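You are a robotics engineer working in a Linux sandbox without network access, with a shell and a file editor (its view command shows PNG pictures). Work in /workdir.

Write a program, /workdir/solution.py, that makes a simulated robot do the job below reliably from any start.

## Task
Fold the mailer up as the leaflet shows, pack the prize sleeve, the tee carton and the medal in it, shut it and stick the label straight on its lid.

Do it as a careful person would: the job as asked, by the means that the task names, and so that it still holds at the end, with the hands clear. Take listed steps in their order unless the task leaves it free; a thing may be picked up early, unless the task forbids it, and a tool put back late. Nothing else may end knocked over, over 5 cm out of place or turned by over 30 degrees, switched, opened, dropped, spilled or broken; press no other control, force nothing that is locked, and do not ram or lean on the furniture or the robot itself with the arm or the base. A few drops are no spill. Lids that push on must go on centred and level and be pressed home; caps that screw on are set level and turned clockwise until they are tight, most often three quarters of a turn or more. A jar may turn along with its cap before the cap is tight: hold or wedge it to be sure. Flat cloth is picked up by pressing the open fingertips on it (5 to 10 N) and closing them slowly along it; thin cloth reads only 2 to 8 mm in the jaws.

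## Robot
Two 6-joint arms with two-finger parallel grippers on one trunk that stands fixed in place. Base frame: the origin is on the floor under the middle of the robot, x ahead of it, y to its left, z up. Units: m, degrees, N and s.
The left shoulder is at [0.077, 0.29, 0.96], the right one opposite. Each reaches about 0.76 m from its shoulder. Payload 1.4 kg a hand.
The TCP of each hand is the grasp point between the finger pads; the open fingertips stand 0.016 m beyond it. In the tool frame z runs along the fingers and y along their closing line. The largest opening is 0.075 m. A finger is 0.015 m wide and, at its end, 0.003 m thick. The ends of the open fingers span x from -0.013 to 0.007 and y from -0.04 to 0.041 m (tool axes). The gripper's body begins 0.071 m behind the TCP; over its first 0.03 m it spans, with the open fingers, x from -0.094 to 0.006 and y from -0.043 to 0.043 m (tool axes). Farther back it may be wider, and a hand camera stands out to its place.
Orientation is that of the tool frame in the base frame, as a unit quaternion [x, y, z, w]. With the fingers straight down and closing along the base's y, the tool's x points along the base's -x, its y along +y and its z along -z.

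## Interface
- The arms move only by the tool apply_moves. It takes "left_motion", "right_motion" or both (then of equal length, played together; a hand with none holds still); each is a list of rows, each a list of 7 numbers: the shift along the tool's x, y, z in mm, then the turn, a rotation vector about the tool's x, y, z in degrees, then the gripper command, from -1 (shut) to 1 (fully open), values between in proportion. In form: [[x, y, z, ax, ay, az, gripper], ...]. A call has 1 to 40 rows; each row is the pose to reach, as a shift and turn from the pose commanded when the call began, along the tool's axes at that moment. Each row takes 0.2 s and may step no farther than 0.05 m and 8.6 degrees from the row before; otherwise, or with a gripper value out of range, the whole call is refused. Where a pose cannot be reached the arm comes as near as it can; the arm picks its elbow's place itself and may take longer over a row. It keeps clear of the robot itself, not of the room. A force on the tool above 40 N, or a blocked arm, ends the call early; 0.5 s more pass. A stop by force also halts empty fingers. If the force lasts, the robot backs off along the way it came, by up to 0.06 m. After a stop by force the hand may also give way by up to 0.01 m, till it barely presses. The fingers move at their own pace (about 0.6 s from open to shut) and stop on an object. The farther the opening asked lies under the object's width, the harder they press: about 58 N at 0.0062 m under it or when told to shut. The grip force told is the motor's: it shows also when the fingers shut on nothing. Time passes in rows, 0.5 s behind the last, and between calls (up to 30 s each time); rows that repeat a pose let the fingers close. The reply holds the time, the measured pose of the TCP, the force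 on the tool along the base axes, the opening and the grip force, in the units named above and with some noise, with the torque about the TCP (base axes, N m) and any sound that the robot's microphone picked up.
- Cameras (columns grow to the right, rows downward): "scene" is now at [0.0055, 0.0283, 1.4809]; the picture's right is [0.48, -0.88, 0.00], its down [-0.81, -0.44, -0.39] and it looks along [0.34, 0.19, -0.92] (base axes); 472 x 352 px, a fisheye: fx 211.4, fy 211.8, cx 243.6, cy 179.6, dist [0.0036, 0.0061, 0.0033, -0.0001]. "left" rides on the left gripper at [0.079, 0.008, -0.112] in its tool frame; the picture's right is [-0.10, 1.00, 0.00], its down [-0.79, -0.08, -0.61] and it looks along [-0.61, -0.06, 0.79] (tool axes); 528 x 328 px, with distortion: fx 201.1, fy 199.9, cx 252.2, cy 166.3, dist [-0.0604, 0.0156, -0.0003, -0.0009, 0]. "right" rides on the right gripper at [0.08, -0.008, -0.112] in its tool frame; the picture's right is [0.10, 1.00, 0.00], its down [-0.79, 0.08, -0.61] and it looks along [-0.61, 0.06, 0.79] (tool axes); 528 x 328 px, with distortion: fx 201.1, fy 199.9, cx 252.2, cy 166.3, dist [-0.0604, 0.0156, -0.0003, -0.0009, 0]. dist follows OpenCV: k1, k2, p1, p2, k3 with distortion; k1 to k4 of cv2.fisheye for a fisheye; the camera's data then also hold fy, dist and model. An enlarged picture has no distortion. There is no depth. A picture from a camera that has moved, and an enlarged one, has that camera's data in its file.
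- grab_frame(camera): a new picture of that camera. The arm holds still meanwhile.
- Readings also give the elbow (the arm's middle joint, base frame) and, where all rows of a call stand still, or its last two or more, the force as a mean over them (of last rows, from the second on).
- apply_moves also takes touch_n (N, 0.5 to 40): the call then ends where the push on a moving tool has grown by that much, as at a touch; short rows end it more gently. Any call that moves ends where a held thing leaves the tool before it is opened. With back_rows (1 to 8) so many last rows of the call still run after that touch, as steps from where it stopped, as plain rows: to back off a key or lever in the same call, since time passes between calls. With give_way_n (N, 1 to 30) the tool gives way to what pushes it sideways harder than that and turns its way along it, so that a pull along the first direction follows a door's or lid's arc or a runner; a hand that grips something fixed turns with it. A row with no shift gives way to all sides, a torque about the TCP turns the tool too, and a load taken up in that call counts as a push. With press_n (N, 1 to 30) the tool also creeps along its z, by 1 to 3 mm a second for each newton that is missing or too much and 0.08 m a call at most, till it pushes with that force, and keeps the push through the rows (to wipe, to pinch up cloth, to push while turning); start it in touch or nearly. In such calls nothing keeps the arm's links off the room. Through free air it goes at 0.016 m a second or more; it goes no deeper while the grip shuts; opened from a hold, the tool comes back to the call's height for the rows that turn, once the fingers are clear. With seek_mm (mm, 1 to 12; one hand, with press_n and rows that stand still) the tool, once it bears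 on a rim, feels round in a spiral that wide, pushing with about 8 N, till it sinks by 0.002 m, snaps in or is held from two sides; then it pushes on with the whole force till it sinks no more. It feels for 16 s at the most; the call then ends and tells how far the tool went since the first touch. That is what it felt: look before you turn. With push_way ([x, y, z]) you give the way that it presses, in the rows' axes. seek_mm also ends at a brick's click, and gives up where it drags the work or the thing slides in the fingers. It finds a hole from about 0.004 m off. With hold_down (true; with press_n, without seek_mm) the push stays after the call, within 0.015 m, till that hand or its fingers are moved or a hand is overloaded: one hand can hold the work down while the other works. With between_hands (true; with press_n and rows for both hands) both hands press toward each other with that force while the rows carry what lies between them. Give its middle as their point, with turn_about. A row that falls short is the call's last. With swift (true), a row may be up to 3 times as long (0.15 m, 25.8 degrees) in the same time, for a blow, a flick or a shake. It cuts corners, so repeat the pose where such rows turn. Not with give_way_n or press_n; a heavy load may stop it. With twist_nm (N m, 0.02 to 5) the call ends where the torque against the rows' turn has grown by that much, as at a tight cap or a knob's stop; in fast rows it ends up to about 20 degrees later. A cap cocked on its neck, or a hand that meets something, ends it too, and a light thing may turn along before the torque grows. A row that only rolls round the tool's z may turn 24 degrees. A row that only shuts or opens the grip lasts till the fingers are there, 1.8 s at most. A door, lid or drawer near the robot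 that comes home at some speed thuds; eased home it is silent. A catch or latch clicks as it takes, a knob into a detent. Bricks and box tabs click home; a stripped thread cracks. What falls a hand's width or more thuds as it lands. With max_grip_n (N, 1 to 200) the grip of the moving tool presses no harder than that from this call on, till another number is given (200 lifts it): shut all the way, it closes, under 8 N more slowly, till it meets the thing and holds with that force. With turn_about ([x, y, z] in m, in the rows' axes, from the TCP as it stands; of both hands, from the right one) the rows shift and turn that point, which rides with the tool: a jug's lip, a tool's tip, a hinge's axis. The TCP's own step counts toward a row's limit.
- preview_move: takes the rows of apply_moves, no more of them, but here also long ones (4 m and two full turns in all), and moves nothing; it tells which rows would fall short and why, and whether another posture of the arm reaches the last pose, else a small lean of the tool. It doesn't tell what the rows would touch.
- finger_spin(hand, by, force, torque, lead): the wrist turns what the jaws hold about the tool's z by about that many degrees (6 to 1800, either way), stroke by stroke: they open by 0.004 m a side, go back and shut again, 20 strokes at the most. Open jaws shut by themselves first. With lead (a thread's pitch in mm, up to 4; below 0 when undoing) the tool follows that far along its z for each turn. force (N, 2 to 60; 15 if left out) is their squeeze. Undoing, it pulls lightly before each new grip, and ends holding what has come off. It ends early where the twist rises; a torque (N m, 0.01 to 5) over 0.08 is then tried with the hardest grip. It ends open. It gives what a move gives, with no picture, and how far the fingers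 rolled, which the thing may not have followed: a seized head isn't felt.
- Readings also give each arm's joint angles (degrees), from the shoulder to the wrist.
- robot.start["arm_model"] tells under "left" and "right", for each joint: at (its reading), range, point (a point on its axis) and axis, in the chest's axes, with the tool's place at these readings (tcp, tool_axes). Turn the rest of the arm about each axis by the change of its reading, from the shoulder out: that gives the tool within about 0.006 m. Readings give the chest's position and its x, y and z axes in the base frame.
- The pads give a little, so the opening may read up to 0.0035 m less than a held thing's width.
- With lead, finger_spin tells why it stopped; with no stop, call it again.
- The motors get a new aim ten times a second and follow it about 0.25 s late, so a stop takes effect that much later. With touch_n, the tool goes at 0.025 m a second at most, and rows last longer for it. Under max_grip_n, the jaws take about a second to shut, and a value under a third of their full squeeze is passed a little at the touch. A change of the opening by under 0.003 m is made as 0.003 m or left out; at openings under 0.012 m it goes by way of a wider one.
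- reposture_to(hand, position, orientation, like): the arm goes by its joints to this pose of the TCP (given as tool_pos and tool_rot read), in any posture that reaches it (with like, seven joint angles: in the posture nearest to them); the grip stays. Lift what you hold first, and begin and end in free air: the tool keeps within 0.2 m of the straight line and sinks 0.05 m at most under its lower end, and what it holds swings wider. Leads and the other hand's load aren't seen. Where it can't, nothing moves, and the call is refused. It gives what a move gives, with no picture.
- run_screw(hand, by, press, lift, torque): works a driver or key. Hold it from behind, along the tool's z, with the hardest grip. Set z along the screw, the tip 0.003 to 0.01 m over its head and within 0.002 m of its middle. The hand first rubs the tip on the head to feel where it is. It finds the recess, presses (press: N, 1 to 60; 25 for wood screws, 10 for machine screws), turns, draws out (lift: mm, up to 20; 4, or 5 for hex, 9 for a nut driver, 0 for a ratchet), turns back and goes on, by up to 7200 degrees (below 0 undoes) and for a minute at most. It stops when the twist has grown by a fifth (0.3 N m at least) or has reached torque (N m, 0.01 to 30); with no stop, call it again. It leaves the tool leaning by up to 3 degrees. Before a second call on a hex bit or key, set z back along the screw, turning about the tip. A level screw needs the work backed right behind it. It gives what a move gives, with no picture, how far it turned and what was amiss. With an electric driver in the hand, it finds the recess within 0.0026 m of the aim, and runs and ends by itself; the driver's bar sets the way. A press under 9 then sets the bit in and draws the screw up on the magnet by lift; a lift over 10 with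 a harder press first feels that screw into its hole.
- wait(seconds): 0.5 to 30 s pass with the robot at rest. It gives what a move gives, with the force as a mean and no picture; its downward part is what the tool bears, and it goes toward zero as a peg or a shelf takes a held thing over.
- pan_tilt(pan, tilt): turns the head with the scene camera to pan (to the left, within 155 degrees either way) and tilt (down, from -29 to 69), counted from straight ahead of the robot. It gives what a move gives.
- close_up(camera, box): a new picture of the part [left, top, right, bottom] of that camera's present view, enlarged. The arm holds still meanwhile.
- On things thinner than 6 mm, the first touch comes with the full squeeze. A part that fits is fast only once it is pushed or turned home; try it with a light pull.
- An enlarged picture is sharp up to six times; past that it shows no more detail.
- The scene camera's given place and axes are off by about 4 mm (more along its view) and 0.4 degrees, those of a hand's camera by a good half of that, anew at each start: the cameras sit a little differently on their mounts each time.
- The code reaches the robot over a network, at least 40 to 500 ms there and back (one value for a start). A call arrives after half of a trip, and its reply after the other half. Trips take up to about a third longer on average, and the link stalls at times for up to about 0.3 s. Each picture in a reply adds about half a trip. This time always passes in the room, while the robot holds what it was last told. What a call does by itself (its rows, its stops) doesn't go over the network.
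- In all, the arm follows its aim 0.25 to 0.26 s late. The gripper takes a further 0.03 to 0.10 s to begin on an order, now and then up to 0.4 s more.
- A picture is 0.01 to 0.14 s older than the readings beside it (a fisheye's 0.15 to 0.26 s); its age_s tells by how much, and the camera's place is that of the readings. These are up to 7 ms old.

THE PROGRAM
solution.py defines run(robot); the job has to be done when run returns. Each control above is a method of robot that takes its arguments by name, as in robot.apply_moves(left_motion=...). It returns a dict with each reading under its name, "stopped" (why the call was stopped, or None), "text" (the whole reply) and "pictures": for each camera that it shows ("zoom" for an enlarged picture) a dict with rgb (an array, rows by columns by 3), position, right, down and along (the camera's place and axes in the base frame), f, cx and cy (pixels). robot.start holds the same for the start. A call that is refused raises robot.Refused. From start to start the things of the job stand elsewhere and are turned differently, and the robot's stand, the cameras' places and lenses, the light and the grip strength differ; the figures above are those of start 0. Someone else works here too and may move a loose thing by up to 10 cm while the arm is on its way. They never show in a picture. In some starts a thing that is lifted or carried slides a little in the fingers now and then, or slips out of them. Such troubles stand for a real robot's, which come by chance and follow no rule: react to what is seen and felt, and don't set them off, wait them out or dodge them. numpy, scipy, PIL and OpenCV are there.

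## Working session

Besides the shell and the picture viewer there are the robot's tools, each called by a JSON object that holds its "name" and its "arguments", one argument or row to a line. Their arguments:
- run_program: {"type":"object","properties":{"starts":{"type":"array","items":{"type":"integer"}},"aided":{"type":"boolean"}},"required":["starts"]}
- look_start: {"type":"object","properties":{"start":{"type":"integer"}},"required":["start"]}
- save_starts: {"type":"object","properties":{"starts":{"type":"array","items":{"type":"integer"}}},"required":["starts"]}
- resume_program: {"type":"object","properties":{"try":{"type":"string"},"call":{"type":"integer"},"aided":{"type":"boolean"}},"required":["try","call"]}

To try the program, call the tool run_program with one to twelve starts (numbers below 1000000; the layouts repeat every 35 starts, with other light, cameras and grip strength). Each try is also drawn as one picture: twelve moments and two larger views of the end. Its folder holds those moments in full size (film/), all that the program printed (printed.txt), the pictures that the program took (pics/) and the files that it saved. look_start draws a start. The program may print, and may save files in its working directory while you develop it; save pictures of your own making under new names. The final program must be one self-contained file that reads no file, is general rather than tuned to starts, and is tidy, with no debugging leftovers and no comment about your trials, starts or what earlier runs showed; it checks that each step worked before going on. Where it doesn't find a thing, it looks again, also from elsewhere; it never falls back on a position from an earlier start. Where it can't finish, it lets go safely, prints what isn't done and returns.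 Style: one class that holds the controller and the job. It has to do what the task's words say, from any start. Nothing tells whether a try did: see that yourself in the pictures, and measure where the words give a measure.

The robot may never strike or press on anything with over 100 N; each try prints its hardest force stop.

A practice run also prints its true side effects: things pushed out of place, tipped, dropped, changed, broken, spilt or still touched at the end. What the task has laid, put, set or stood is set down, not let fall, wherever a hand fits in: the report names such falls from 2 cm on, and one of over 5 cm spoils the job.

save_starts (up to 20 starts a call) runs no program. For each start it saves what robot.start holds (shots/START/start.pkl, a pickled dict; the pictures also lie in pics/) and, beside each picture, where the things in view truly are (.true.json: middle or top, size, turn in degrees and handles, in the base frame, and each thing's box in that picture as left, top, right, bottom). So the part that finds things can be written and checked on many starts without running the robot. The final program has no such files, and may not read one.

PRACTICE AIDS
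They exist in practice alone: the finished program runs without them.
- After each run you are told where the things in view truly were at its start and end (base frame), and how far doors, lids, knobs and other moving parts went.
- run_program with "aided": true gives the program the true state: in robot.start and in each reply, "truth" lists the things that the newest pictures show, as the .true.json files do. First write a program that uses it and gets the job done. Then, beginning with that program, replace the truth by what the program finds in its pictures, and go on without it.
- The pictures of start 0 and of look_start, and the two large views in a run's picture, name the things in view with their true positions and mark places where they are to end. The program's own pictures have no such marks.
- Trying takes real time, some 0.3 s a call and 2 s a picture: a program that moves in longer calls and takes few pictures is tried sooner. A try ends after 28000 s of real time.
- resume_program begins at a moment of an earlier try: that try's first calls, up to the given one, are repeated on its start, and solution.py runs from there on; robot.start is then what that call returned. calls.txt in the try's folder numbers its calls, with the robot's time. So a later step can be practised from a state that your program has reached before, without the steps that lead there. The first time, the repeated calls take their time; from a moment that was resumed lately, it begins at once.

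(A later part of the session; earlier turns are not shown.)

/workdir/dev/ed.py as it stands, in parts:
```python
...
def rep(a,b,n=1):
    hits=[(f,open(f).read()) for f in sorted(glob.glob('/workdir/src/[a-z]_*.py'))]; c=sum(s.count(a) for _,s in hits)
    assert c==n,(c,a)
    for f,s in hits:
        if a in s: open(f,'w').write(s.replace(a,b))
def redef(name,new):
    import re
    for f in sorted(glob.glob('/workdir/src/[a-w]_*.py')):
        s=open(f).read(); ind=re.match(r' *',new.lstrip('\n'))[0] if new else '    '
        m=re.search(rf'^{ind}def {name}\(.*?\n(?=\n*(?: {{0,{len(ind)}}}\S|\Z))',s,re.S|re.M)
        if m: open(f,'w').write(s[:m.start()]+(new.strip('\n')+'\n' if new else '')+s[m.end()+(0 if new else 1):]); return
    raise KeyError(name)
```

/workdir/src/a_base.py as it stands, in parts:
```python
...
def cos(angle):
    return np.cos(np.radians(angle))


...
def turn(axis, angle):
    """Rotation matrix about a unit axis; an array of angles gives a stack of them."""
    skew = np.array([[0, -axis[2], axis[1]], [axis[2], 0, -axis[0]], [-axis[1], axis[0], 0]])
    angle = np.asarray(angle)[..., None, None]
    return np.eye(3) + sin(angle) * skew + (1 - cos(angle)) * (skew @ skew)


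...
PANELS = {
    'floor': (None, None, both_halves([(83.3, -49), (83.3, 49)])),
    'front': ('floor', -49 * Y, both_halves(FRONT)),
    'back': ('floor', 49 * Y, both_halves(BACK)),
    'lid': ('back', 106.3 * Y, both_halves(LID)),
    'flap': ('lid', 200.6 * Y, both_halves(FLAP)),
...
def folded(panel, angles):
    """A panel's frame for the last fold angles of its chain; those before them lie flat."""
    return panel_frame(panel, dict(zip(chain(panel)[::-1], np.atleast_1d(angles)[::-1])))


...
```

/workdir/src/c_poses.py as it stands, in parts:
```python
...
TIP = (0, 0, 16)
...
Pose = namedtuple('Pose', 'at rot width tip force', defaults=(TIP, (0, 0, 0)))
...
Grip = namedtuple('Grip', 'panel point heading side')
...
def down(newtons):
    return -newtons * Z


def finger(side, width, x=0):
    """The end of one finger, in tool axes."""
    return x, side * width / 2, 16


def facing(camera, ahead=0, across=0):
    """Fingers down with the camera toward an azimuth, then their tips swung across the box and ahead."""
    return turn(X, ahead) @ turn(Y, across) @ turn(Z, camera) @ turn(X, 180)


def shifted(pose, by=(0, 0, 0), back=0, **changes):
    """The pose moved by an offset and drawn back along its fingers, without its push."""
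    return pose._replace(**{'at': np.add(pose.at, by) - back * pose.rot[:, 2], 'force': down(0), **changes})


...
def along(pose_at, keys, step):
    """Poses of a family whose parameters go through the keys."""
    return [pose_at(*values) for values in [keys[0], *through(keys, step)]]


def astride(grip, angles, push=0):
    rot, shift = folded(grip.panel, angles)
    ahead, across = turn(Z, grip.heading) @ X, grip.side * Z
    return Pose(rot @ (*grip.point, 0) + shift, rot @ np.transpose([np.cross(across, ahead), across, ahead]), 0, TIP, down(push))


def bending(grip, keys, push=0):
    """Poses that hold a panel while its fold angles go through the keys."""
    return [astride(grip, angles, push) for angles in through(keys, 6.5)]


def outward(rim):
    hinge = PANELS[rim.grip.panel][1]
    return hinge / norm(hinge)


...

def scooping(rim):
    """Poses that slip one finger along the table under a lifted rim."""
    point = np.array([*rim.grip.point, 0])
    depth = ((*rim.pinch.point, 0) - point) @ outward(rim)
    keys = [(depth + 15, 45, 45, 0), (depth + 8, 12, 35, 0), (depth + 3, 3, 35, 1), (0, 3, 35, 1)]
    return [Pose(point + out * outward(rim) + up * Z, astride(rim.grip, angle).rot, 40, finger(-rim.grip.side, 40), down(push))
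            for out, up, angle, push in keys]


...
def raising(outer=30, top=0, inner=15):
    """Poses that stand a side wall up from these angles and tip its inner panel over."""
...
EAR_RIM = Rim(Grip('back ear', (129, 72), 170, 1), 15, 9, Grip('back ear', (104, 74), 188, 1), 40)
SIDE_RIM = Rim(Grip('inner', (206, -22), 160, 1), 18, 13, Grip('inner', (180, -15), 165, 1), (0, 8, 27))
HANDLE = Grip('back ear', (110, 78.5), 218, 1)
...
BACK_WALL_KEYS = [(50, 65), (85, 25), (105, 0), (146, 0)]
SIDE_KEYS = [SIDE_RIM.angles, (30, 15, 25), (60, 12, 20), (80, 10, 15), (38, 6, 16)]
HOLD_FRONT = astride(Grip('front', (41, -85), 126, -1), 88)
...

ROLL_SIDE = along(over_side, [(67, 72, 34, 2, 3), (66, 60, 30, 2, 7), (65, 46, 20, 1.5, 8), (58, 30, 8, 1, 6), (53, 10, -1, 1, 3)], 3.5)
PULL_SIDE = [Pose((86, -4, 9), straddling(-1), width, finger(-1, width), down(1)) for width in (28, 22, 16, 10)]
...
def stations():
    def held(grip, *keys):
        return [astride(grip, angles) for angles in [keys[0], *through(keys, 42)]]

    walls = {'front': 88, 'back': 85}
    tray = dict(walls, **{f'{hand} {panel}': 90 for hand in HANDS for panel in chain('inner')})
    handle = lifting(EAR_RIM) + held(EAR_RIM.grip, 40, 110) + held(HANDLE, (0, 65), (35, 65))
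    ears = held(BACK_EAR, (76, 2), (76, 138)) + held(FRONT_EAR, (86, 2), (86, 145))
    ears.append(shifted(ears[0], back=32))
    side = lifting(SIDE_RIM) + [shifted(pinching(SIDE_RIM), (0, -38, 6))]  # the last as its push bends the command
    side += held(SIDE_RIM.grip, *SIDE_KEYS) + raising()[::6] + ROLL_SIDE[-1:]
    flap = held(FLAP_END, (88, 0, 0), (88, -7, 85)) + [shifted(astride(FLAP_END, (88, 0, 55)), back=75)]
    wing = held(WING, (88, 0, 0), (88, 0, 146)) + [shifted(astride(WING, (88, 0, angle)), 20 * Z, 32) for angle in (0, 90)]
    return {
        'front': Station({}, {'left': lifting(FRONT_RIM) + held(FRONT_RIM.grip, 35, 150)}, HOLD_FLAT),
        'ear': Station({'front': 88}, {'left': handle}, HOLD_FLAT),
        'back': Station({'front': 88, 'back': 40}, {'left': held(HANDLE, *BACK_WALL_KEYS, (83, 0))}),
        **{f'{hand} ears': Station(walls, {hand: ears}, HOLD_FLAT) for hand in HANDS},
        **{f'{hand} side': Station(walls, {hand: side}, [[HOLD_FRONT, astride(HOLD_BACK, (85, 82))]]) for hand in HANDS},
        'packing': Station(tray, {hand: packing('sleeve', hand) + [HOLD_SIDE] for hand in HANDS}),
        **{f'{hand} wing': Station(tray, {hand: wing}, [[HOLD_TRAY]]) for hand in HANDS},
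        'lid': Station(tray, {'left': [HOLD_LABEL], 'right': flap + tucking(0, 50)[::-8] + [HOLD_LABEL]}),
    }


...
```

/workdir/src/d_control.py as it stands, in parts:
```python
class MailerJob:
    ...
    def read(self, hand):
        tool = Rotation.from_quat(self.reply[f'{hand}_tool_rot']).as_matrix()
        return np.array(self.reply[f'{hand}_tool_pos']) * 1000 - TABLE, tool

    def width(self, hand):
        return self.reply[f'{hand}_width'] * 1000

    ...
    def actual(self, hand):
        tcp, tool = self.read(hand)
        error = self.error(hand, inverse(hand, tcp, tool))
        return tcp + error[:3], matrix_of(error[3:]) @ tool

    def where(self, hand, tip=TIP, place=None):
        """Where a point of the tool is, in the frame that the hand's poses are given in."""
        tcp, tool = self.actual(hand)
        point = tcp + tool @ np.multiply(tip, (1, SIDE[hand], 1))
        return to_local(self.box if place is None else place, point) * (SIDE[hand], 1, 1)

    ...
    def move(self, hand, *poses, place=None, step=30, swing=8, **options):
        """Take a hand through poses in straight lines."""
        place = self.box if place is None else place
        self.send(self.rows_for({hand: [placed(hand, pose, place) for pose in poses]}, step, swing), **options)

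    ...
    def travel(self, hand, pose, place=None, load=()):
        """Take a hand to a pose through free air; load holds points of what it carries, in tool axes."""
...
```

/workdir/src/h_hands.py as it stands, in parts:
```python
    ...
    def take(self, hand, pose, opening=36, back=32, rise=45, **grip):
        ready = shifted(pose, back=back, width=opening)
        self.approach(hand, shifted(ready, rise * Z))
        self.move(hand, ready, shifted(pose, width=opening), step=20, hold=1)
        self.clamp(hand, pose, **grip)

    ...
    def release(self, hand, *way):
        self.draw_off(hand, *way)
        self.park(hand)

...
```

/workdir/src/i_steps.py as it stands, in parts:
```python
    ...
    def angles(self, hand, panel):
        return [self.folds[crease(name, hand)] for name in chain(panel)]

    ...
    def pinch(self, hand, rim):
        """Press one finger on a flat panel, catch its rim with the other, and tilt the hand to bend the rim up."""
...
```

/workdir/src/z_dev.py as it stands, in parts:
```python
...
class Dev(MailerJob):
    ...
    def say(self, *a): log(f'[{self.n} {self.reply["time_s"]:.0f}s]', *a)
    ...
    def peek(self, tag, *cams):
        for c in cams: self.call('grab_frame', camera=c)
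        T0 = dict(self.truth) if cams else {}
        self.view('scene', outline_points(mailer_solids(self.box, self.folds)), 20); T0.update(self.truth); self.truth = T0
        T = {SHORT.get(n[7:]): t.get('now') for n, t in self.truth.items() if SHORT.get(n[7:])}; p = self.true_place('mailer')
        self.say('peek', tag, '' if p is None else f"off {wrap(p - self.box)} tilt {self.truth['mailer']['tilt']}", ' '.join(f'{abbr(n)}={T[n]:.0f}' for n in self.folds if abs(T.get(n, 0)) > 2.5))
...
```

View /tmp/m.png

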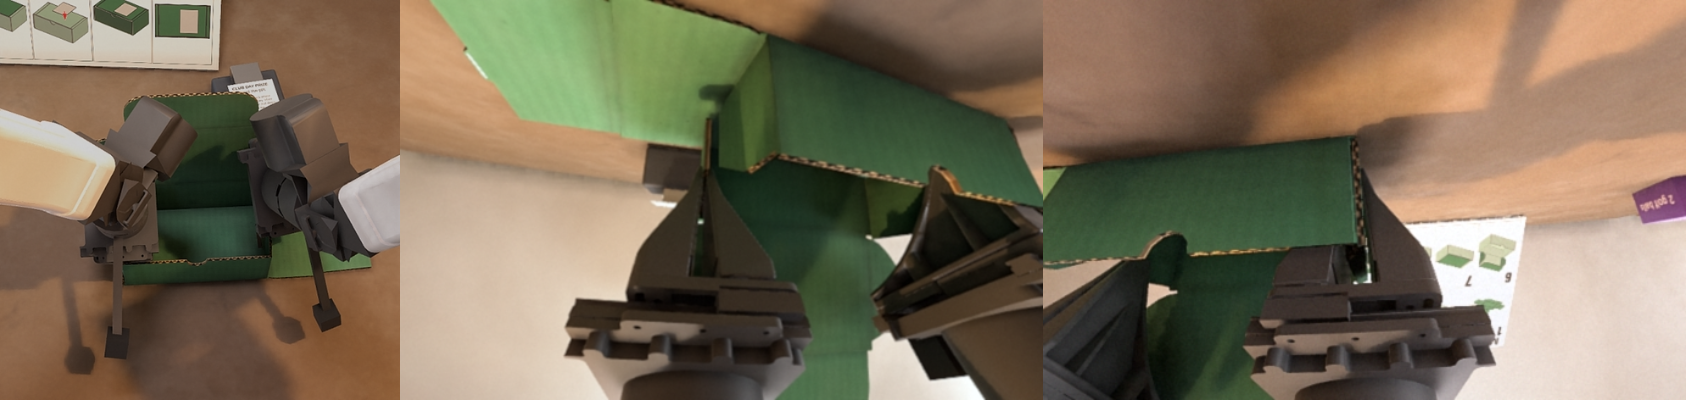

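View /workdir/runs/090_start61/film.png

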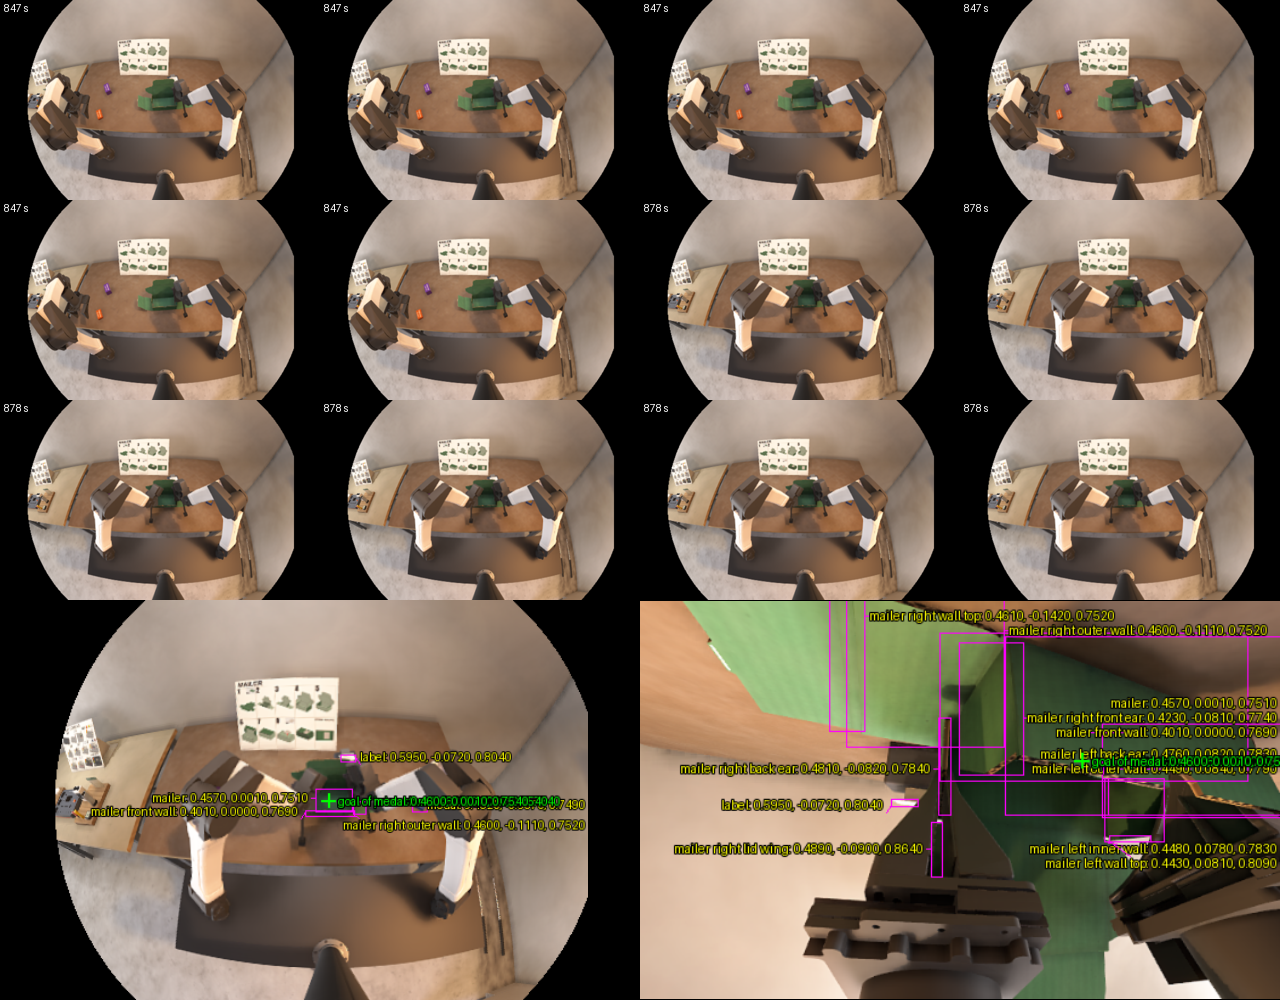

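```bash
cd /workdir && cat > src/x5.py <<'EOF'
def on_ridge(ahead, y, up, width, push):
    return Pose((86 - width / 2, y, 60 + up), facing(-90, ahead), width, (6, 0, -71), (0, 1.5, -push))
def _run(self):
    hand, holder = 'left', 'right'
    def pk(t):
        self.peek(t, holder, hand); self.say('   tip', self.where(hand), 'palm', self.where(hand, (6, 0, -71)), f'w {self.width(hand):.1f}', self.reply[hand + '_ft_force'], self.reply[hand + '_wrist_torque'])
    path = raising(*self.angles(hand, 'inner'))
    self.travel(hand, shifted(path[0], (45, 0, 60)))
    self.move(hand, shifted(path[0], (35, 0, 10)), *path, step=20, hold=1)
    for poses in (ROLL_SIDE[:10], ROLL_SIDE[10:-2]):
        self.move(hand, *poses, step=10, swing=3, hold=1)
    self.move(hand, on_ridge(38, -32, 22, 30, 0), on_ridge(52, -38, 10, 28, 0), step=8, swing=3, hold=2); pk('lean')
    self.move(hand, *[on_ridge(52, -38, 7, w, 0) for w in (22, 16, 13)], hold=2, max_grip_n=45); pk('pull')
    for f in (6, 12, 18):
        self.move(hand, on_ridge(52, -38, 0, 13, f), step=8, swing=3, hold=2); pk(f'push{f}')
    self.move(hand, on_ridge(52, -38, 0, 13, 18)._replace(width=0), hold=4, max_grip_n=20); pk('shut')
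Dev.run = _run
EOF
dev/mk from=084_61:362 x=x5.py
```

```text
(no output)
```

{"name": "resume_program", "arguments": {
  "try": "084_start61",
  "call": 362,
  "aided": true
}}

```text
start 61: the program ran to its end; ended at 877 s after 28 calls; force stops 0; side effects: pz box front is still touched; pz box right back ear is still touched; pz box left side is still touched; pz box left inner is still touched; picture: runs/091_start61/film.png
truly, at the start (base frame, m): mailer middle [0.493, 0.099, 0.741], turned 55.0 degrees; prize sleeve middle [0.476, 0.328, 0.761], turned -128.0 degrees; mailer inside top [0.489, 0.102, 0.743], turned 55.0 degrees; tee carton middle [0.322, 0.353, 0.749], turned -156.0 degrees; medal middle [0.46, -0.233, 0.749], turned 72.0 degrees; label middle [0.595, -0.072, 0.804], turned -79.0 degrees; mailer lid middle [0.367, 0.188, 0.741], turned to -0.0 degrees (shut 90.0, open 0.0); mailer right lid wing middle [0.421, 0.264, 0.741], turned to 0.0 degrees (shut 90.0, open 0.0); mailer tuck flap middle [0.309, 0.23, 0.741], turned to -0.0 degrees (shut 90.0, open 0.0); mailer left inner wall middle [0.391, -0.043, 0.741], turned to -0.0 degrees (shut 90.0, open 0.0); mailer left wall top middle [0.409, -0.018, 0.741], turned to -0.0 degrees (shut 90.0, open 0.0); mailer back wall middle [0.429, 0.144, 0.741], turned to -0.0 degrees (shut 90.0, open 0.0); mailer right back ear middle [0.489, 0.226, 0.741], turned to 0.0 degrees (shut 90.0, open 0.0); mailer left outer wall middle [0.428, 0.008, 0.741], turned to -0.0 degrees (shut 90.0, open 0.0); mailer left lid wing middle [0.314, 0.113, 0.741], turned to 0.0 degrees (shut 90.0, open 0.0); mailer left back ear middle [0.372, 0.061, 0.741], turned to 0.0 degrees (shut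 90.0, open 0.0)
truly, at the end (base frame, m): mailer middle [0.465, 0.007, 0.754], turned -92.0 degrees; prize sleeve middle [0.562, 0.462, 0.761], turned -150.0 degrees; mailer inside top [0.468, 0.007, 0.756], turned -92.0 degrees; medal middle [0.452, -0.337, 0.749], turned 60.0 degrees; label middle [0.595, -0.072, 0.804], turned -79.0 degrees; mailer left front ear middle [0.429, 0.089, 0.775], turned to 89.9 degrees (shut 90.0, open 0.0); mailer right back ear middle [0.485, -0.079, 0.789], turned to 74.8 degrees (shut 90.0, open 0.0); mailer left outer wall middle [0.46, 0.091, 0.781], turned to 90.4 degrees (shut 90.0, open 0.0); mailer left inner wall middle [0.458, 0.077, 0.79], turned to 132.3 degrees (shut 90.0, open 0.0); mailer left wall top middle [0.452, 0.089, 0.812], turned to 26.1 degrees (shut 90.0, open 0.0); mailer right front ear middle [0.424, -0.073, 0.775], turned to 85.0 degrees (shut 90.0, open 0.0); mailer left back ear middle [0.489, 0.086, 0.789], turned to 90.2 degrees (shut 90.0, open 0.0); mailer right outer wall middle [0.461, -0.104, 0.755], turned to 3.2 degrees (shut 90.0, open 0.0); mailer right lid wing middle [0.493, -0.086, 0.869], turned to 0.7 degrees (shut 90.0, open 0.0); mailer right wall top middle [0.459, -0.136, 0.757], turned to -0.1 degrees (shut 90.0, open 0.0); mailer front wall middle [0.406, 0.009, 0.767], turned to 81.7 degrees (shut 90.0, open 0.0)
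truly, parts that move: mailer lid turns from 90 (shut) to 0 (open) degrees: -0 at the start, -1 to -0 on the way, -1 at the end; mailer right lid wing turns from 90 (shut) to 0 (open) degrees: 0 at the start, 0 to 0.7 on the way, 0.7 at the end; mailer tuck flap turns from 90 (shut) to 0 (open) degrees: -0 at the start, -0 to -0 on the way, 0 at the end; mailer left inner wall turns from 90 (shut) to 0 (open) degrees: -0 at the start, -0 to 137.4 on the way, 132.3 at the end; mailer left wall top turns from 90 (shut) to 0 (open) degrees: -0 at the start, -0 to 26.1 on the way, 26.1 at the end; mailer back wall turns from 90 (shut) to 0 (open) degrees: -0 at the start, -0 to 89.1 on the way, 89.1 at the end; mailer right back ear turns from 90 (shut) to 0 (open) degrees: 0 at the start, 0 to 80.6 on the way, 74.8 at the end; mailer left outer wall turns from 90 (shut) to 0 (open) degrees: -0 at the start, -0 to 90.5 on the way, 90.4 at the end
```

```bash
cd /workdir && sed -i 's/cut -c1-120/cut -c1-110/' dev/pk; dev/pk 091
```

```text
370 peek lean off [25.1 6. -7.7] tilt 12 Lo=90 Ro=3 Lt=16 Li=137 | tip [72.1 18.9 16.8] palm [ 75.2 -47.9 72.8] w 30.4 [-2.8, 1.8, 10.4] [-0.35, 2.16, -0.08]
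374 peek pull off [27.1 6. -7.7] tilt 13 Lo=90 Ro=3 Lt=20 Li=136 | tip [75.6 22.2 17.2] palm [ 78.5 -46. 71.5] w 29.0 [-1.1, -4.4, 9.1] [0.62, 2.15, 0.53]
378 peek push6 off [27.1 6. -7.7] tilt 14 Lo=90 Ro=3 Lt=21 Li=135 | tip [76. 21.4 15.2] palm [ 78.9 -47. 69.1] w 28.3 [-5.0, -0.1, 22.9] [0.28, 2.64, 0.21]
382 peek push12 off [27.1 6. -7.7] tilt 14 Lo=90 Ro=3 Lt=23 Li=134 | tip [76.3 20.9 13.4] palm [ 78.9 -47.7 67.2] w 27.6 [-6.6, 0.7, 27.8] [0.1, 2.7, 0.08]
386 peek push18 off [27.1 6. -7.7] tilt 14 Lo=90 Ro=3 Lt=26 Li=133 | tip [78.4 19.6 8.7] palm [ 80.4 -48.6 63. ] w 26.6 [-6.5, -0.5, 29.4] [0.19, 2.44, 0.07]
390 peek shut off [28.1 6. -7.7] tilt 14 Lo=90 Ro=3 Lt=26 Li=132 | tip [78.1 19.5 8.1] palm [ 80.3 -48.8 62.2] w 26.6 [-8.0, 2.2, 31.3] [-0.47, 2.26, -0.51]
```

```bash
cd /workdir && cat > src/x5.py <<'EOF'
def straddling(lean):
    return turn(Y, lean) @ facing(-90, np.interp(lean, (10, 35), (52, 44)))
def behind_side(outer, top, inner, reach, lean, width, push):
    rot, shift = folded('inner', (outer, top, inner))
    at = PANELS['inner'][1] + (reach, 24, -np.interp(outer + top + inner, (120, 200), (4, 0)))
    return Pose(rot @ at + shift, straddling(lean), width, finger(1, width, 5), rot @ Z * push)
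def over_side(x, z, lean, inward, push):
    width = (np.interp(z, (40, 70), (87, 97)) - x) / cos(lean)
    return Pose((x, 26, z), straddling(lean), width, finger(1, width, 5), (-inward, push / 4, -push))
ROLL_SIDE = along(over_side, [(67, 70, 34, 2, 3), (66, 58, 30, 2, 6), (65, 44, 20, 1.5, 6), (60, 30, 8, 1, 4), (58, 20, 0, 0, 2)], 3.5)
def on_ridge(up, width, push):
    return Pose((86 - width / 2, -36, 60 + up), straddling(0), width, (6, 0, -71), (0, push / 4, -push))
def _run(self):
    hand, holder = 'left', 'right'
    def pk(t):
        self.peek(t, holder, hand); self.say('   tip', self.where(hand), 'palm', self.where(hand, (6, 0, -71)), f'w {self.width(hand):.1f}', self.reply[hand + '_ft_force'], self.reply[hand + '_wrist_torque'])
    path = raising(*self.angles(hand, 'inner'))
    self.travel(hand, shifted(path[0], (45, 0, 60)))
    self.move(hand, shifted(path[0], (35, 0, 10)), *path, step=20, hold=1); pk('raise')
    self.move(hand, *ROLL_SIDE, step=10, swing=3, hold=1); pk('roll')
    self.move(hand, *[on_ridge(up, w, 2) for up, w in ((13, 24), (11, 19), (9, 14))], hold=2, max_grip_n=45); pk('pull')
    for f in (6, 12, 18):
        self.move(hand, on_ridge(0, 14, f), step=8, swing=3, hold=2); pk(f'push{f}')
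    self.move(hand, on_ridge(0, 12, 18)._replace(width=0), hold=4, max_grip_n=20); pk('shut')
Dev.run = _run
EOF
dev/mk from=084_61:362 x=x5.py
```

```text
(no output)
```

{"name": "resume_program", "arguments": {
  "try": "084_start61",
  "call": 362,
  "aided": true
}}

```text
start 61: the program ran to its end; ended at 873 s after 29 calls; force stops 0; side effects: pz box right back ear is still touched; pz box left roll is still touched; pz box left inner is still touched; picture: runs/092_start61/film.png
truly, at the start (base frame, m): mailer middle [0.493, 0.099, 0.741], turned 55.0 degrees; prize sleeve middle [0.476, 0.328, 0.761], turned -128.0 degrees; mailer inside top [0.489, 0.102, 0.743], turned 55.0 degrees; tee carton middle [0.322, 0.353, 0.749], turned -156.0 degrees; medal middle [0.46, -0.233, 0.749], turned 72.0 degrees; label middle [0.595, -0.072, 0.804], turned -79.0 degrees; mailer lid middle [0.367, 0.188, 0.741], turned to -0.0 degrees (shut 90.0, open 0.0); mailer right lid wing middle [0.421, 0.264, 0.741], turned to 0.0 degrees (shut 90.0, open 0.0); mailer tuck flap middle [0.309, 0.23, 0.741], turned to -0.0 degrees (shut 90.0, open 0.0); mailer left inner wall middle [0.391, -0.043, 0.741], turned to -0.0 degrees (shut 90.0, open 0.0); mailer left wall top middle [0.409, -0.018, 0.741], turned to -0.0 degrees (shut 90.0, open 0.0); mailer back wall middle [0.429, 0.144, 0.741], turned to -0.0 degrees (shut 90.0, open 0.0); mailer right back ear middle [0.489, 0.226, 0.741], turned to 0.0 degrees (shut 90.0, open 0.0); mailer left outer wall middle [0.428, 0.008, 0.741], turned to -0.0 degrees (shut 90.0, open 0.0); mailer left lid wing middle [0.314, 0.113, 0.741], turned to 0.0 degrees (shut 90.0, open 0.0); mailer left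 back ear middle [0.372, 0.061, 0.741], turned to 0.0 degrees (shut 90.0, open 0.0)
truly, at the end (base frame, m): mailer middle [0.455, 0.006, 0.741], turned -97.0 degrees; prize sleeve middle [0.562, 0.462, 0.761], turned -150.0 degrees; mailer inside top [0.459, 0.006, 0.743], turned -97.0 degrees; medal middle [0.452, -0.337, 0.749], turned 60.0 degrees; label middle [0.595, -0.072, 0.804], turned -79.0 degrees; mailer right back ear middle [0.473, -0.084, 0.769], turned to 69.3 degrees (shut 90.0, open 0.0); mailer left wall top middle [0.465, 0.087, 0.802], turned to 31.4 degrees (shut 90.0, open 0.0); mailer left lid wing middle [0.518, 0.091, 0.846], turned to -2.9 degrees (shut 90.0, open 0.0); mailer left inner wall middle [0.462, 0.063, 0.821], turned to 21.8 degrees (shut 90.0, open 0.0); mailer left back ear middle [0.493, 0.082, 0.769], turned to 90.0 degrees (shut 90.0, open 0.0); mailer right front ear middle [0.415, -0.071, 0.77], turned to 85.0 degrees (shut 90.0, open 0.0); mailer left outer wall middle [0.466, 0.089, 0.77], turned to 90.4 degrees (shut 90.0, open 0.0); mailer right outer wall middle [0.441, -0.105, 0.742], turned to 0.7 degrees (shut 90.0, open 0.0); mailer right lid wing middle [0.493, -0.092, 0.846], turned to 0.7 degrees (shut 90.0, open 0.0); mailer right wall top middle [0.437, -0.136, 0.742], turned to -0.1 degrees (shut 90.0, open 0.0); mailer left front ear middle [0.436, 0.089, 0.77], turned to 90.1 degrees (shut 90.0, open 0.0)
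truly, parts that move: mailer lid turns from 90 (shut) to 0 (open) degrees: -0 at the start, -1 to -0 on the way, -1 at the end; mailer right lid wing turns from 90 (shut) to 0 (open) degrees: 0 at the start, 0 to 0.7 on the way, 0.7 at the end; mailer tuck flap turns from 90 (shut) to 0 (open) degrees: -0 at the start, -0 to -0 on the way, 0 at the end; mailer left inner wall turns from 90 (shut) to 0 (open) degrees: -0 at the start, -0 to 37.4 on the way, 21.8 at the end; mailer left wall top turns from 90 (shut) to 0 (open) degrees: -0 at the start, -0 to 31.4 on the way, 31.4 at the end; mailer back wall turns from 90 (shut) to 0 (open) degrees: -0 at the start, -0 to 89.1 on the way, 89.1 at the end; mailer right back ear turns from 90 (shut) to 0 (open) degrees: 0 at the start, 0 to 80.4 on the way, 69.3 at the end; mailer left outer wall turns from 90 (shut) to 0 (open) degrees: -0 at the start, -0 to 90.5 on the way, 90.4 at the end
```

```bash
cd /workdir && dev/pk 092
```

```text
367 peek raise off [-0.9 2. -0.7] tilt 0 Lo=90 Lt=17 Li=37 | tip [88.4 29.8 66.6] palm [117.6 -36.6 115. ] w 35.7 [-0.7, 3.0, 4.5] [-0.11, 0.0, -0.01]
371 peek roll off [11.1 3. -8.7] tilt 2 Lo=90 Lt=26 Li=24 | tip [86.3 63.1 68.1] palm [ 77.3 -15.4 104.9] w 27.6 [-3.0, 6.5, 13.4] [-0.1, -0.05, 0.02]
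375 peek pull off [13.1 4. -9.7] tilt 2 Lo=90 Lt=25 Li=24 | tip [79.9 69.8 67.8] palm [ 74.5 -9.4 103.8] w 13.3 [-3.1, 2.9, 11.8] [0.0, -0.06, 0.07]
379 peek push6 off [ 17.1 5. -11.7] tilt 2 Lo=90 Lt=27 Li=24 | tip [78.5 75.1 65.7] palm [ 73.4 -4.9 100. ] w 13.3 [-5.2, 3.7, 16.2] [-0.06, -0.13, -0.02]
383 peek push12 off [ 17.1 5. -12.7] tilt 2 Lo=90 Lt=28 Li=24 | tip [79.2 76. 63.6] palm [74.1 -4.2 97.6] w 13.3 [-5.1, 3.6, 19.4] [-0.04, -0.12, -0.02]
387 peek push18 off [ 18.1 5. -12.7] tilt 2 Lo=90 Lt=31 Li=22 | tip [79.9 76.2 60.9] palm [74.4 -3.9 94.8] w 13.3 [-5.7, 3.4, 23.1] [-0.13, -0.14, -0.04]
391 peek shut off [ 18.1 5. -12.7] tilt 0 Lo=90 Lt=31 Li=22 | tip [75.8 76.4 57.9] palm [72. -3.5 92.5] w 0.0 [-2.7, 2.2, 18.8] [0.0, 0.0, 0.01]
```

```bash
cd /workdir && cat > src/x5.py <<'EOF'
RIDGE = Grip('top', (143, -25), 153, 1)
def _run(self):
    hand, holder = 'left', 'right'
    def pk(t):
        self.peek(t, hand); self.say('   tip', self.where(hand), f'w {self.width(hand):.1f}', self.reply[hand + '_ft_force'], self.reply[hand + '_finger_force'], 'lag', self.actual(hand)[0] - self.aim[hand][0])
    self.take(hand, astride(RIDGE, (30, 4)), 36, 80, 25); pk('take')
    self.move(hand, *bending(RIDGE, [(30, 4), (16, 60)], 4), hold=2); pk('60')
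    self.move(hand, *bending(RIDGE, [(16, 60), (12, 90)], 5), hold=2); pk('90')
    self.move(hand, *bending(RIDGE, [(12, 90), (8, 110)], 5), hold=2); pk('110')
    self.move(hand, *bending(RIDGE, [(8, 110), (28, 60)], 0), hold=2)
    self.release(hand, 30, 75, 10)
    path = raising(28, 58, 12)
    self.travel(hand, shifted(path[0], (45, 0, 60)))
    self.move(hand, shifted(path[0], (35, 0, 10)), *path, step=20, hold=1); pk('raised')
    for poses in (ROLL_SIDE[:10], ROLL_SIDE[10:]):
        self.move(hand, *poses, step=10, swing=3, hold=1); pk('roll')
    self.move(hand, *PULL_SIDE, hold=2, max_grip_n=45); pk('pull')
    self.move(hand, Pose((80, -4, 9), straddling(-1), 0), hold=5, max_grip_n=20); pk('clamp')
Dev.run = _run
EOF
dev/mk from=084_61:362 x=x5.py
```

```text
(no output)
```

{"name": "resume_program", "arguments": {
  "try": "084_start61",
  "call": 362,
  "aided": true
}}

```text
start 61: the program ran to its end; ended at 892 s after 34 calls; force stops 0; side effects: pz box right back ear is still touched; pz box left side is still touched; pz box left roll is still touched; pz box left inner is still touched; picture: runs/093_start61/film.png
truly, at the start (base frame, m): mailer middle [0.493, 0.099, 0.741], turned 55.0 degrees; prize sleeve middle [0.476, 0.328, 0.761], turned -128.0 degrees; mailer inside top [0.489, 0.102, 0.743], turned 55.0 degrees; tee carton middle [0.322, 0.353, 0.749], turned -156.0 degrees; medal middle [0.46, -0.233, 0.749], turned 72.0 degrees; label middle [0.595, -0.072, 0.804], turned -79.0 degrees; mailer lid middle [0.367, 0.188, 0.741], turned to -0.0 degrees (shut 90.0, open 0.0); mailer right lid wing middle [0.421, 0.264, 0.741], turned to 0.0 degrees (shut 90.0, open 0.0); mailer tuck flap middle [0.309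, 0.23, 0.741], turned to -0.0 degrees (shut 90.0, open 0.0); mailer left inner wall middle [0.391, -0.043, 0.741], turned to -0.0 degrees (shut 90.0, open 0.0); mailer left wall top middle [0.409, -0.018, 0.741], turned to -0.0 degrees (shut 90.0, open 0.0); mailer back wall middle [0.429, 0.144, 0.741], turned to -0.0 degrees (shut 90.0, open 0.0); mailer right back ear middle [0.489, 0.226, 0.741], turned to 0.0 degrees (shut 90.0, open 0.0); mailer left outer wall middle [0.428, 0.008, 0.741], turned to -0.0 degrees (shut 90.0, open 0.0); mailer left lid wing middle [0.314, 0.113, 0.741], turned to 0.0 degrees (shut 90.0, open 0.0); mailer left back ear middle [0.372, 0.061, 0.741], turned to 0.0 degrees (shut 90.0, open 0.0)
truly, at the end (base frame, m): mailer middle [0.443, -0.007, 0.741], turned -87.0 degrees; prize sleeve middle [0.562, 0.462, 0.761], turned -150.0 degrees; mailer inside top [0.447, -0.007, 0.743], turned -87.0 degrees; medal middle [0.452, -0.337, 0.749], turned 60.0 degrees; label middle [0.595, -0.072, 0.804], turned -79.0 degrees; mailer left wall top middle [0.439, 0.081, 0.802], turned to 2.4 degrees (shut 90.0, open 0.0); mailer left inner wall middle [0.44, 0.056, 0.793], turned to 116.6 degrees (shut 90.0, open 0.0); mailer right back ear middle [0.475, -0.089, 0.768], turned to 80.4 degrees (shut 90.0, open 0.0); mailer left outer wall middle [0.439, 0.079, 0.77], turned to 86.0 degrees (shut 90.0, open 0.0); mailer right front ear middle [0.42, -0.09, 0.768], turned to 85.0 degrees (shut 90.0, open 0.0); mailer left front ear middle [0.41, 0.06, 0.768], turned to 122.8 degrees (shut 90.0, open 0.0); mailer right outer wall middle [0.448, -0.119, 0.742], turned to 0.7 degrees (shut 90.0, open 0.0); mailer left lid wing middle [0.489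, 0.088, 0.846], turned to -2.7 degrees (shut 90.0, open 0.0); mailer right lid wing middle [0.496, -0.097, 0.846], turned to 0.7 degrees (shut 90.0, open 0.0); mailer right wall top middle [0.45, -0.15, 0.742], turned to -0.1 degrees (shut 90.0, open 0.0); mailer back wall middle [0.492, -0.004, 0.77], turned to 90.3 degrees (shut 90.0, open 0.0)
truly, parts that move: mailer lid turns from 90 (shut) to 0 (open) degrees: -0 at the start, -1 to -0 on the way, -1 at the end; mailer right lid wing turns from 90 (shut) to 0 (open) degrees: 0 at the start, 0 to 0.7 on the way, 0.7 at the end; mailer tuck flap turns from 90 (shut) to 0 (open) degrees: -0 at the start, -0 to -0 on the way, 0 at the end; mailer left inner wall turns from 90 (shut) to 0 (open) degrees: -0 at the start, -0 to 116.6 on the way, 116.6 at the end; mailer left wall top turns from 90 (shut) to 0 (open) degrees: -0 at the start, -0 to 94.3 on the way, 2.4 at the end; mailer back wall turns from 90 (shut) to 0 (open) degrees: -0 at the start, -0 to 90.3 on the way, 90.3 at the end; mailer right back ear turns from 90 (shut) to 0 (open) degrees: 0 at the start, 0 to 82.7 on the way, 80.4 at the end; mailer left outer wall turns from 90 (shut) to 0 (open) degrees: -0 at the start, -0 to 86 on the way, 86 at the end
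```

```bash
cd /workdir && dev/pk 093
```

```text
368 peek take off [-0.9 2. -0.7] tilt 0 Lo=26 Lt=4 Li=4 | tip [136.3 -23.7 31.7] w 2.4 [0.0, -0.1, 0.4] 59.7 lag [1. 1.4 0.3]
371 peek 60 off [-1.9 2. -0.7] tilt 1 Lo=13 Lt=60 Li=4 | tip [139.2 -24.5 18.2] w 2.1 [-0.8, 0.4, 2.3] 59.9 lag [ 0.4 0.6 -1.5]
374 peek 90 off [-1.9 2. -0.7] tilt 1 Lo=10 Lt=86 Li=6 | tip [138. -24.8 15.7] w 2.4 [-0.5, 1.1, 4.7] 60.2 lag [ 0.3 -0.3 -0.1]
377 peek 110 off [-1.9 2. -0.7] tilt 0 Lo=13 Lt=94 Li=11 | tip [135.9 -24.7 17. ] w 2.4 [-1.3, 0.1, 8.1] 59.7 lag [ 0.6 -2.3 5.5]
384 peek raised off [-3.9 -0. 1.3] tilt 0 Lo=62 Lt=81 Li=32 | tip [87.2 -7.1 52.7] w 36.7 [-1.3, 1.1, 4.9] 3.2 lag [-3.8 8. -4.9]
387 peek roll off [-3.9 -1. 1.3] tilt 0 Lo=78 Lt=23 Li=95 | tip [78. -8.4 52.2] w 27.3 [-5.6, 6.2, 17.2] 13.6 lag [-4.1 0.9 10.6]
390 peek roll off [ 6.1 -8. -2.7] tilt 0 Lo=83 Lt=11 Li=107 | tip [62.8 10.1 53.5] w 32.9 [-7.9, 4.1, 24.3] 1.0 lag [14. -5.5 42.7]
393 peek pull off [ 6.1 -8. -2.7] tilt 0 Lo=85 Lt=3 Li=115 | tip [67. 12.1 54.2] w 26.6 [-9.0, 5.8, 23.6] 34.5 lag [ 16.3 -11.7 44.7]
396 peek clamp off [ 6.1 -8. -2.7] tilt 0 Lo=86 Li=116 | tip [66.4 12.5 54.5] w 25.2 [-9.3, 3.8, 21.5] 17.1 lag [ 16.7 -11.2 45. ]
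```

```bash
cd /workdir && ls runs/084_start52 | grep -v -E "^(p_|ck_)" ; grep -h -B3 -A3 "click" runs/0[45]*/log.txt runs/0[345]*/printed.txt 2>/dev/null | grep -E "click|[Tt]op|Lt=|Rt=" | sed -E 's/ +/ /g' | cut -c1-170 | head -30
```

```text
calls.txt
film
film.png
log.txt
moves.txt
pics
printed.txt
solution.py
[21] look l21 F=84.5 Lo=90.5 Lt=78.4 Li=102.0 Lfe=90.0 Lbe=1.1 Ro=1.6 Rt=1.5 Ri=0.0 Rfe=-0.5 | box [-0.3 5. 4. ] -95.0 2
 ! heard: click
[23] look l28 F=84.7 Lo=90.5 Lt=82.7 Li=97.8 Lfe=90.0 Lbe=1.1 Ro=1.7 Rt=1.5 Ri=0.0 Rfe=-0.5 | box [-0.3 5. 4. ] -95.0 2
[11] look l5 F=85.8 Lo=90.4 Lt=70.7 Li=109.4 Lfe=89.8 Lbe=89.8 Ro=0.8 Rfe=84.0 Rbe=80.0 Rw=-1.4 | box [2. 1. 1.] -91.0 0
[13] look l10 F=85.8 Lo=90.4 Lt=78.1 Li=102.3 Lfe=90.0 Lbe=90.0 Ro=0.8 Rfe=84.0 Rbe=80.1 Rw=-1.4 | box [2. 1. 2.] -90.0 0
 ! heard: click
[15] look l15 F=85.9 Lo=90.4 Lt=80.4 Li=100.0 Lfe=90.0 Lbe=90.0 Ro=0.8 Rfe=84.0 Rbe=80.1 Rw=-1.4 | box [2. 1. 2.] -91.0 0
[54] look c Lo=89.8 Lt=72.7 Li=107.4 Lfe=89.4 Lbe=89.4 Ro=0.9 Rt=0.1 Rfe=80.6 Rbe=78.4 Rw=-1.4 | box [1.9 2.1 3. ] -93.0 2
 ! heard: click
[57] look lean Lo=90.5 Lt=80.7 Li=99.8 Lfe=90.0 Lbe=90.0 Ro=6.0 Rt=0.1 Rfe=83.2 Rbe=79.5 Rw=-1.4 | box [ 4.9 4.2 10. ] -93.0 6
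[59] look None Lo=89.5 Lt=80.2 Li=99.0 Lfe=89.4 Ro=0.8 Rt=0.1 Ri=0.1 Rfe=73.3 Rbe=74.3 Rw=-1.4 | box [-2.2 4.9 2. ] -97.0 0
[4] look c F=83.5 Lo=89.9 Lt=79.1 Li=101.2 Lfe=89.5 Ro=0.9 Rt=0.1 Ri=0.1 Rfe=80.6 Rbe=78.4 Rw=-1.4 | box [1.9 2.1 3. ] -93.0 2
 ! heard: click
[7] look lean F=83.5 Lo=90.5 Lt=84.0 Li=96.5 Lfe=90.0 Ro=4.5 Rt=0.1 Ri=0.1 Rfe=82.1 Rbe=78.6 Rw=-1.4 | box [2.9 3.1 8. ] -94.0 5
[9] look None Lo=89.5 Lt=83.3 Li=96.0 Lfe=89.4 Ro=0.8 Rt=0.1 Ri=0.1 Rfe=72.4 Rbe=72.8 Rw=-1.4 | box [-5.3 5.7 2. ] -98.0 0
```

```bash
cd /workdir && cat dev/ed.py && cp -r src /tmp/src_093 && cat > /tmp/e.py <<'EOF'
exec(open('/workdir/dev/ed.py').read())
redef('scooping', '''def scooping(rim, low=3):
    """Poses that set one finger on the table before a lifted rim, slip it under at that height, and lift the panel."""
    point, held = np.array([*rim.grip.point, 0]), shifted(astride(rim.grip, rim.angles), width=40)
    depth = ((*rim.pinch.point, 0) - point) @ outward(rim)
    keys = [(15, 45, 45, 0), (6, 12, 35, 0), (4, 3, 35, 1.5), (3, low + 1.5, 35, 0), (-9, low + 2, 35, 0), (-25, low + 7, 35, 0)]
    return [Pose(point + (depth + out) * outward(rim) + up * Z, astride(rim.grip, angle).rot, 40, finger(-rim.grip.side, 40), down(push))
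            for out, up, angle, push in keys] + [shifted(held, back=depth - 25), held]
''')
redef('behind_side', '''def behind_side(angle):
    """The upper finger behind the outer wall, just under its top."""
    rot, shift = folded('outer', angle)
    width, push = angle / 3, angle / 50 - 0.6
    return Pose(rot @ (132, -4, -5) + shift, straddling(54), width, finger(1, width), rot @ Z * push)
''')
redef('raising', '''def raising(angle=45):
    """Poses that stand a side wall up from this angle."""
    path = along(behind_side, [[min(angle, 50) - 12], [90]], 6)
    return [shifted(path[0], (55, 0, 60)), shifted(path[0], (35, 0, 10)), *path, shifted(path[-1], 17 * Z)]
''')
rep("width = (np.interp(z, (40, 70), (87, 97)) - x) / cos(lean)", "width = (86 - x) / cos(lean)")
rep("Grip('inner', (180, -15), 165, 1), (0, 8, 27))", "Grip('top', (141, -25), 153, 1), (31, 4))")
rep("SIDE_KEYS = [SIDE_RIM.angles, (30, 15, 25), (60, 12, 20), (80, 10, 15), (38, 6, 16)]", "SIDE_KEYS = [(92, 8), (45, 10), (16, 60), (8, 110), (44, 58)]")
rep("[(67, 72, 34, 2, 3), (66, 60, 30, 2, 7), (65, 46, 20, 1.5, 8), (58, 30, 8, 1, 6), (53, 10, -1, 1, 3)], 3.5)", "[(62, 80, 52, 1.5, 0), (58, 70, 48, 2, 2), (57, 56, 38, 2, 5), (59, 44, 22, 1.5, 6), (64, 34, 4, 0, 5)], 3.5)")
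rep("""    side += held(SIDE_RIM.grip, *SIDE_KEYS) + raising()[::6] + ROLL_SIDE[-1:]""", """    side += held(SIDE_RIM.grip, *SIDE_KEYS) + raising()[1::5] + ROLL_SIDE[-1:]""")
EOF
python3 /tmp/e.py; cat > src/x5.py <<'EOF'
def _run(self):
    hand, holder = 'left', 'right'
    def pk(t):
        self.peek(t, hand); self.say('   tip', self.where(hand), f'w {self.width(hand):.1f}', self.reply[hand + '_ft_force'], self.reply[hand + '_finger_force'], 'lag', self.actual(hand)[0] - self.aim[hand][0])
    G = SIDE_RIM.grip
    self.take(hand, astride(G, (30, 4)), 36, 80, 25)
    self.move(hand, *bending(G, [(30, 4)] + SIDE_KEYS[:1], 1), hold=2); pk('outer')
    self.move(hand, *bending(G, SIDE_KEYS[:2], 1), *bending(G, SIDE_KEYS[1:4], 5), hold=2); pk('110')
    self.move(hand, *bending(G, SIDE_KEYS[3:], 0), hold=2)
    self.release(hand, 30, 75, 10); pk('rest')
    path = raising(42)
    self.travel(hand, path[0])
    self.move(hand, *path[1:-1], step=20, hold=1); pk('raised')
    self.move(hand, path[-1], ROLL_SIDE[0], step=10, hold=1); pk('over')
    for poses in (ROLL_SIDE[1:9], ROLL_SIDE[9:14], ROLL_SIDE[14:]):
        self.move(hand, *poses, step=10, swing=3, hold=1); pk('roll')
    self.move(hand, Pose((79, -4, 33), straddling(-2), 0, TIP, down(5)), hold=5, max_grip_n=12); pk('clamp')
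    for z, f in ((28, 9), (20, 12), (12, 14)):
        self.move(hand, Pose((80, -2, z), straddling(-2), 0, TIP, down(f)), hold=2, step=3); pk(f'wipe{z}')
Dev.run = _run
EOF
dev/mk from=084_61:362 x=x5.py
```

```text
import glob
def rep(a,b,n=1):
    hits=[(f,open(f).read()) for f in sorted(glob.glob('/workdir/src/[a-z]_*.py'))]; c=sum(s.count(a) for _,s in hits)
    assert c==n,(c,a)
    for f,s in hits:
        if a in s: open(f,'w').write(s.replace(a,b))
def redef(name,new):
    import re
    for f in sorted(glob.glob('/workdir/src/[a-w]_*.py')):
        s=open(f).read(); ind=re.match(r' *',new.lstrip('\n'))[0] if new else '    '
        m=re.search(rf'^{ind}def {name}\(.*?\n(?=\n*(?: {{0,{len(ind)}}}\S|\Z))',s,re.S|re.M)
        if m: open(f,'w').write(s[:m.start()]+(new.strip('\n')+'\n' if new else '')+s[m.end()+(0 if new else 1):]); return
    raise KeyError(name)
```

{"name": "resume_program", "arguments": {
  "try": "084_start61",
  "call": 362,
  "aided": true
}}

```text
start 61: the program ran to its end; ended at 900 s after 43 calls; force stops 0; side effects: pz box right back ear is still touched; pz box left side is still touched; pz box left inner is still touched; picture: runs/094_start61/film.png
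truly, at the start (base frame, m): mailer middle [0.493, 0.099, 0.741], turned 55.0 degrees; prize sleeve middle [0.476, 0.328, 0.761], turned -128.0 degrees; mailer inside top [0.489, 0.102, 0.743], turned 55.0 degrees; tee carton middle [0.322, 0.353, 0.749], turned -156.0 degrees; medal middle [0.46, -0.233, 0.749], turned 72.0 degrees; label middle [0.595, -0.072, 0.804], turned -79.0 degrees; mailer lid middle [0.367, 0.188, 0.741], turned to -0.0 degrees (shut 90.0, open 0.0); mailer right lid wing middle [0.421, 0.264, 0.741], turned to 0.0 degrees (shut 90.0, open 0.0); mailer tuck flap middle [0.309, 0.23, 0.741], turned to -0.0 degrees (shut 90.0, open 0.0); mailer left inner wall middle [0.391, -0.043, 0.741], turned to -0.0 degrees (shut 90.0, open 0.0); mailer left wall top middle [0.409, -0.018, 0.741], turned to -0.0 degrees (shut 90.0, open 0.0); mailer back wall middle [0.429, 0.144, 0.741], turned to -0.0 degrees (shut 90.0, open 0.0); mailer right back ear middle [0.489, 0.226, 0.741], turned to 0.0 degrees (shut 90.0, open 0.0); mailer left outer wall middle [0.428, 0.008, 0.741], turned to -0.0 degrees (shut 90.0, open 0.0); mailer left lid wing middle [0.314, 0.113, 0.741], turned to 0.0 degrees (shut 90.0, open 0.0); mailer left back ear middle [0.372, 0.061, 0.741], turned to 0.0 degrees (shut 90.0, open 0.0)
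truly, at the end (base frame, m): mailer middle [0.433, 0.0, 0.741], turned -83.0 degrees; prize sleeve middle [0.562, 0.462, 0.761], turned -150.0 degrees; mailer inside top [0.437, 0.001, 0.743], turned -83.0 degrees; medal middle [0.452, -0.337, 0.749], turned 60.0 degrees; label middle [0.595, -0.072, 0.804], turned -79.0 degrees; mailer left inner wall middle [0.425, 0.068, 0.772], turned to 73.5 degrees (shut 90.0, open 0.0); mailer left outer wall middle [0.423, 0.083, 0.77], turned to 90.4 degrees (shut 90.0, open 0.0); mailer left front ear middle [0.394, 0.076, 0.77], turned to 89.9 degrees (shut 90.0, open 0.0); mailer left wall top middle [0.423, 0.079, 0.798], turned to 88.6 degrees (shut 90.0, open 0.0); mailer right back ear middle [0.471, -0.078, 0.768], turned to 82.3 degrees (shut 90.0, open 0.0); mailer right front ear middle [0.414, -0.084, 0.77], turned to 84.9 degrees (shut 90.0, open 0.0); mailer right outer wall middle [0.447, -0.111, 0.742], turned to 1.3 degrees (shut 90.0, open 0.0); mailer right lid wing middle [0.494, -0.085, 0.846], turned to 0.7 degrees (shut 90.0, open 0.0); mailer right wall top middle [0.451, -0.142, 0.743], turned to -0.1 degrees (shut 90.0, open 0.0); mailer front wall middle [0.383, -0.006, 0.769], turned to 86.1 degrees (shut 90.0, open 0.0); mailer left lid wing middle [0.473, 0.099, 0.846], turned to -2.9 degrees (shut 90.0, open 0.0)
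truly, parts that move: mailer lid turns from 90 (shut) to 0 (open) degrees: -0 at the start, -1 to -0 on the way, -1 at the end; mailer right lid wing turns from 90 (shut) to 0 (open) degrees: 0 at the start, 0 to 0.7 on the way, 0.7 at the end; mailer tuck flap turns from 90 (shut) to 0 (open) degrees: -0 at the start, -0 to -0 on the way, 0 at the end; mailer left inner wall turns from 90 (shut) to 0 (open) degrees: -0 at the start, -0 to 73.5 on the way, 73.5 at the end; mailer left wall top turns from 90 (shut) to 0 (open) degrees: -0 at the start, -0 to 94.6 on the way, 88.6 at the end; mailer back wall turns from 90 (shut) to 0 (open) degrees: -0 at the start, -0 to 89.4 on the way, 89.4 at the end; mailer right back ear turns from 90 (shut) to 0 (open) degrees: 0 at the start, 0 to 84 on the way, 82.3 at the end; mailer left outer wall turns from 90 (shut) to 0 (open) degrees: -0 at the start, -0 to 90.4 on the way, 90.4 at the end
```

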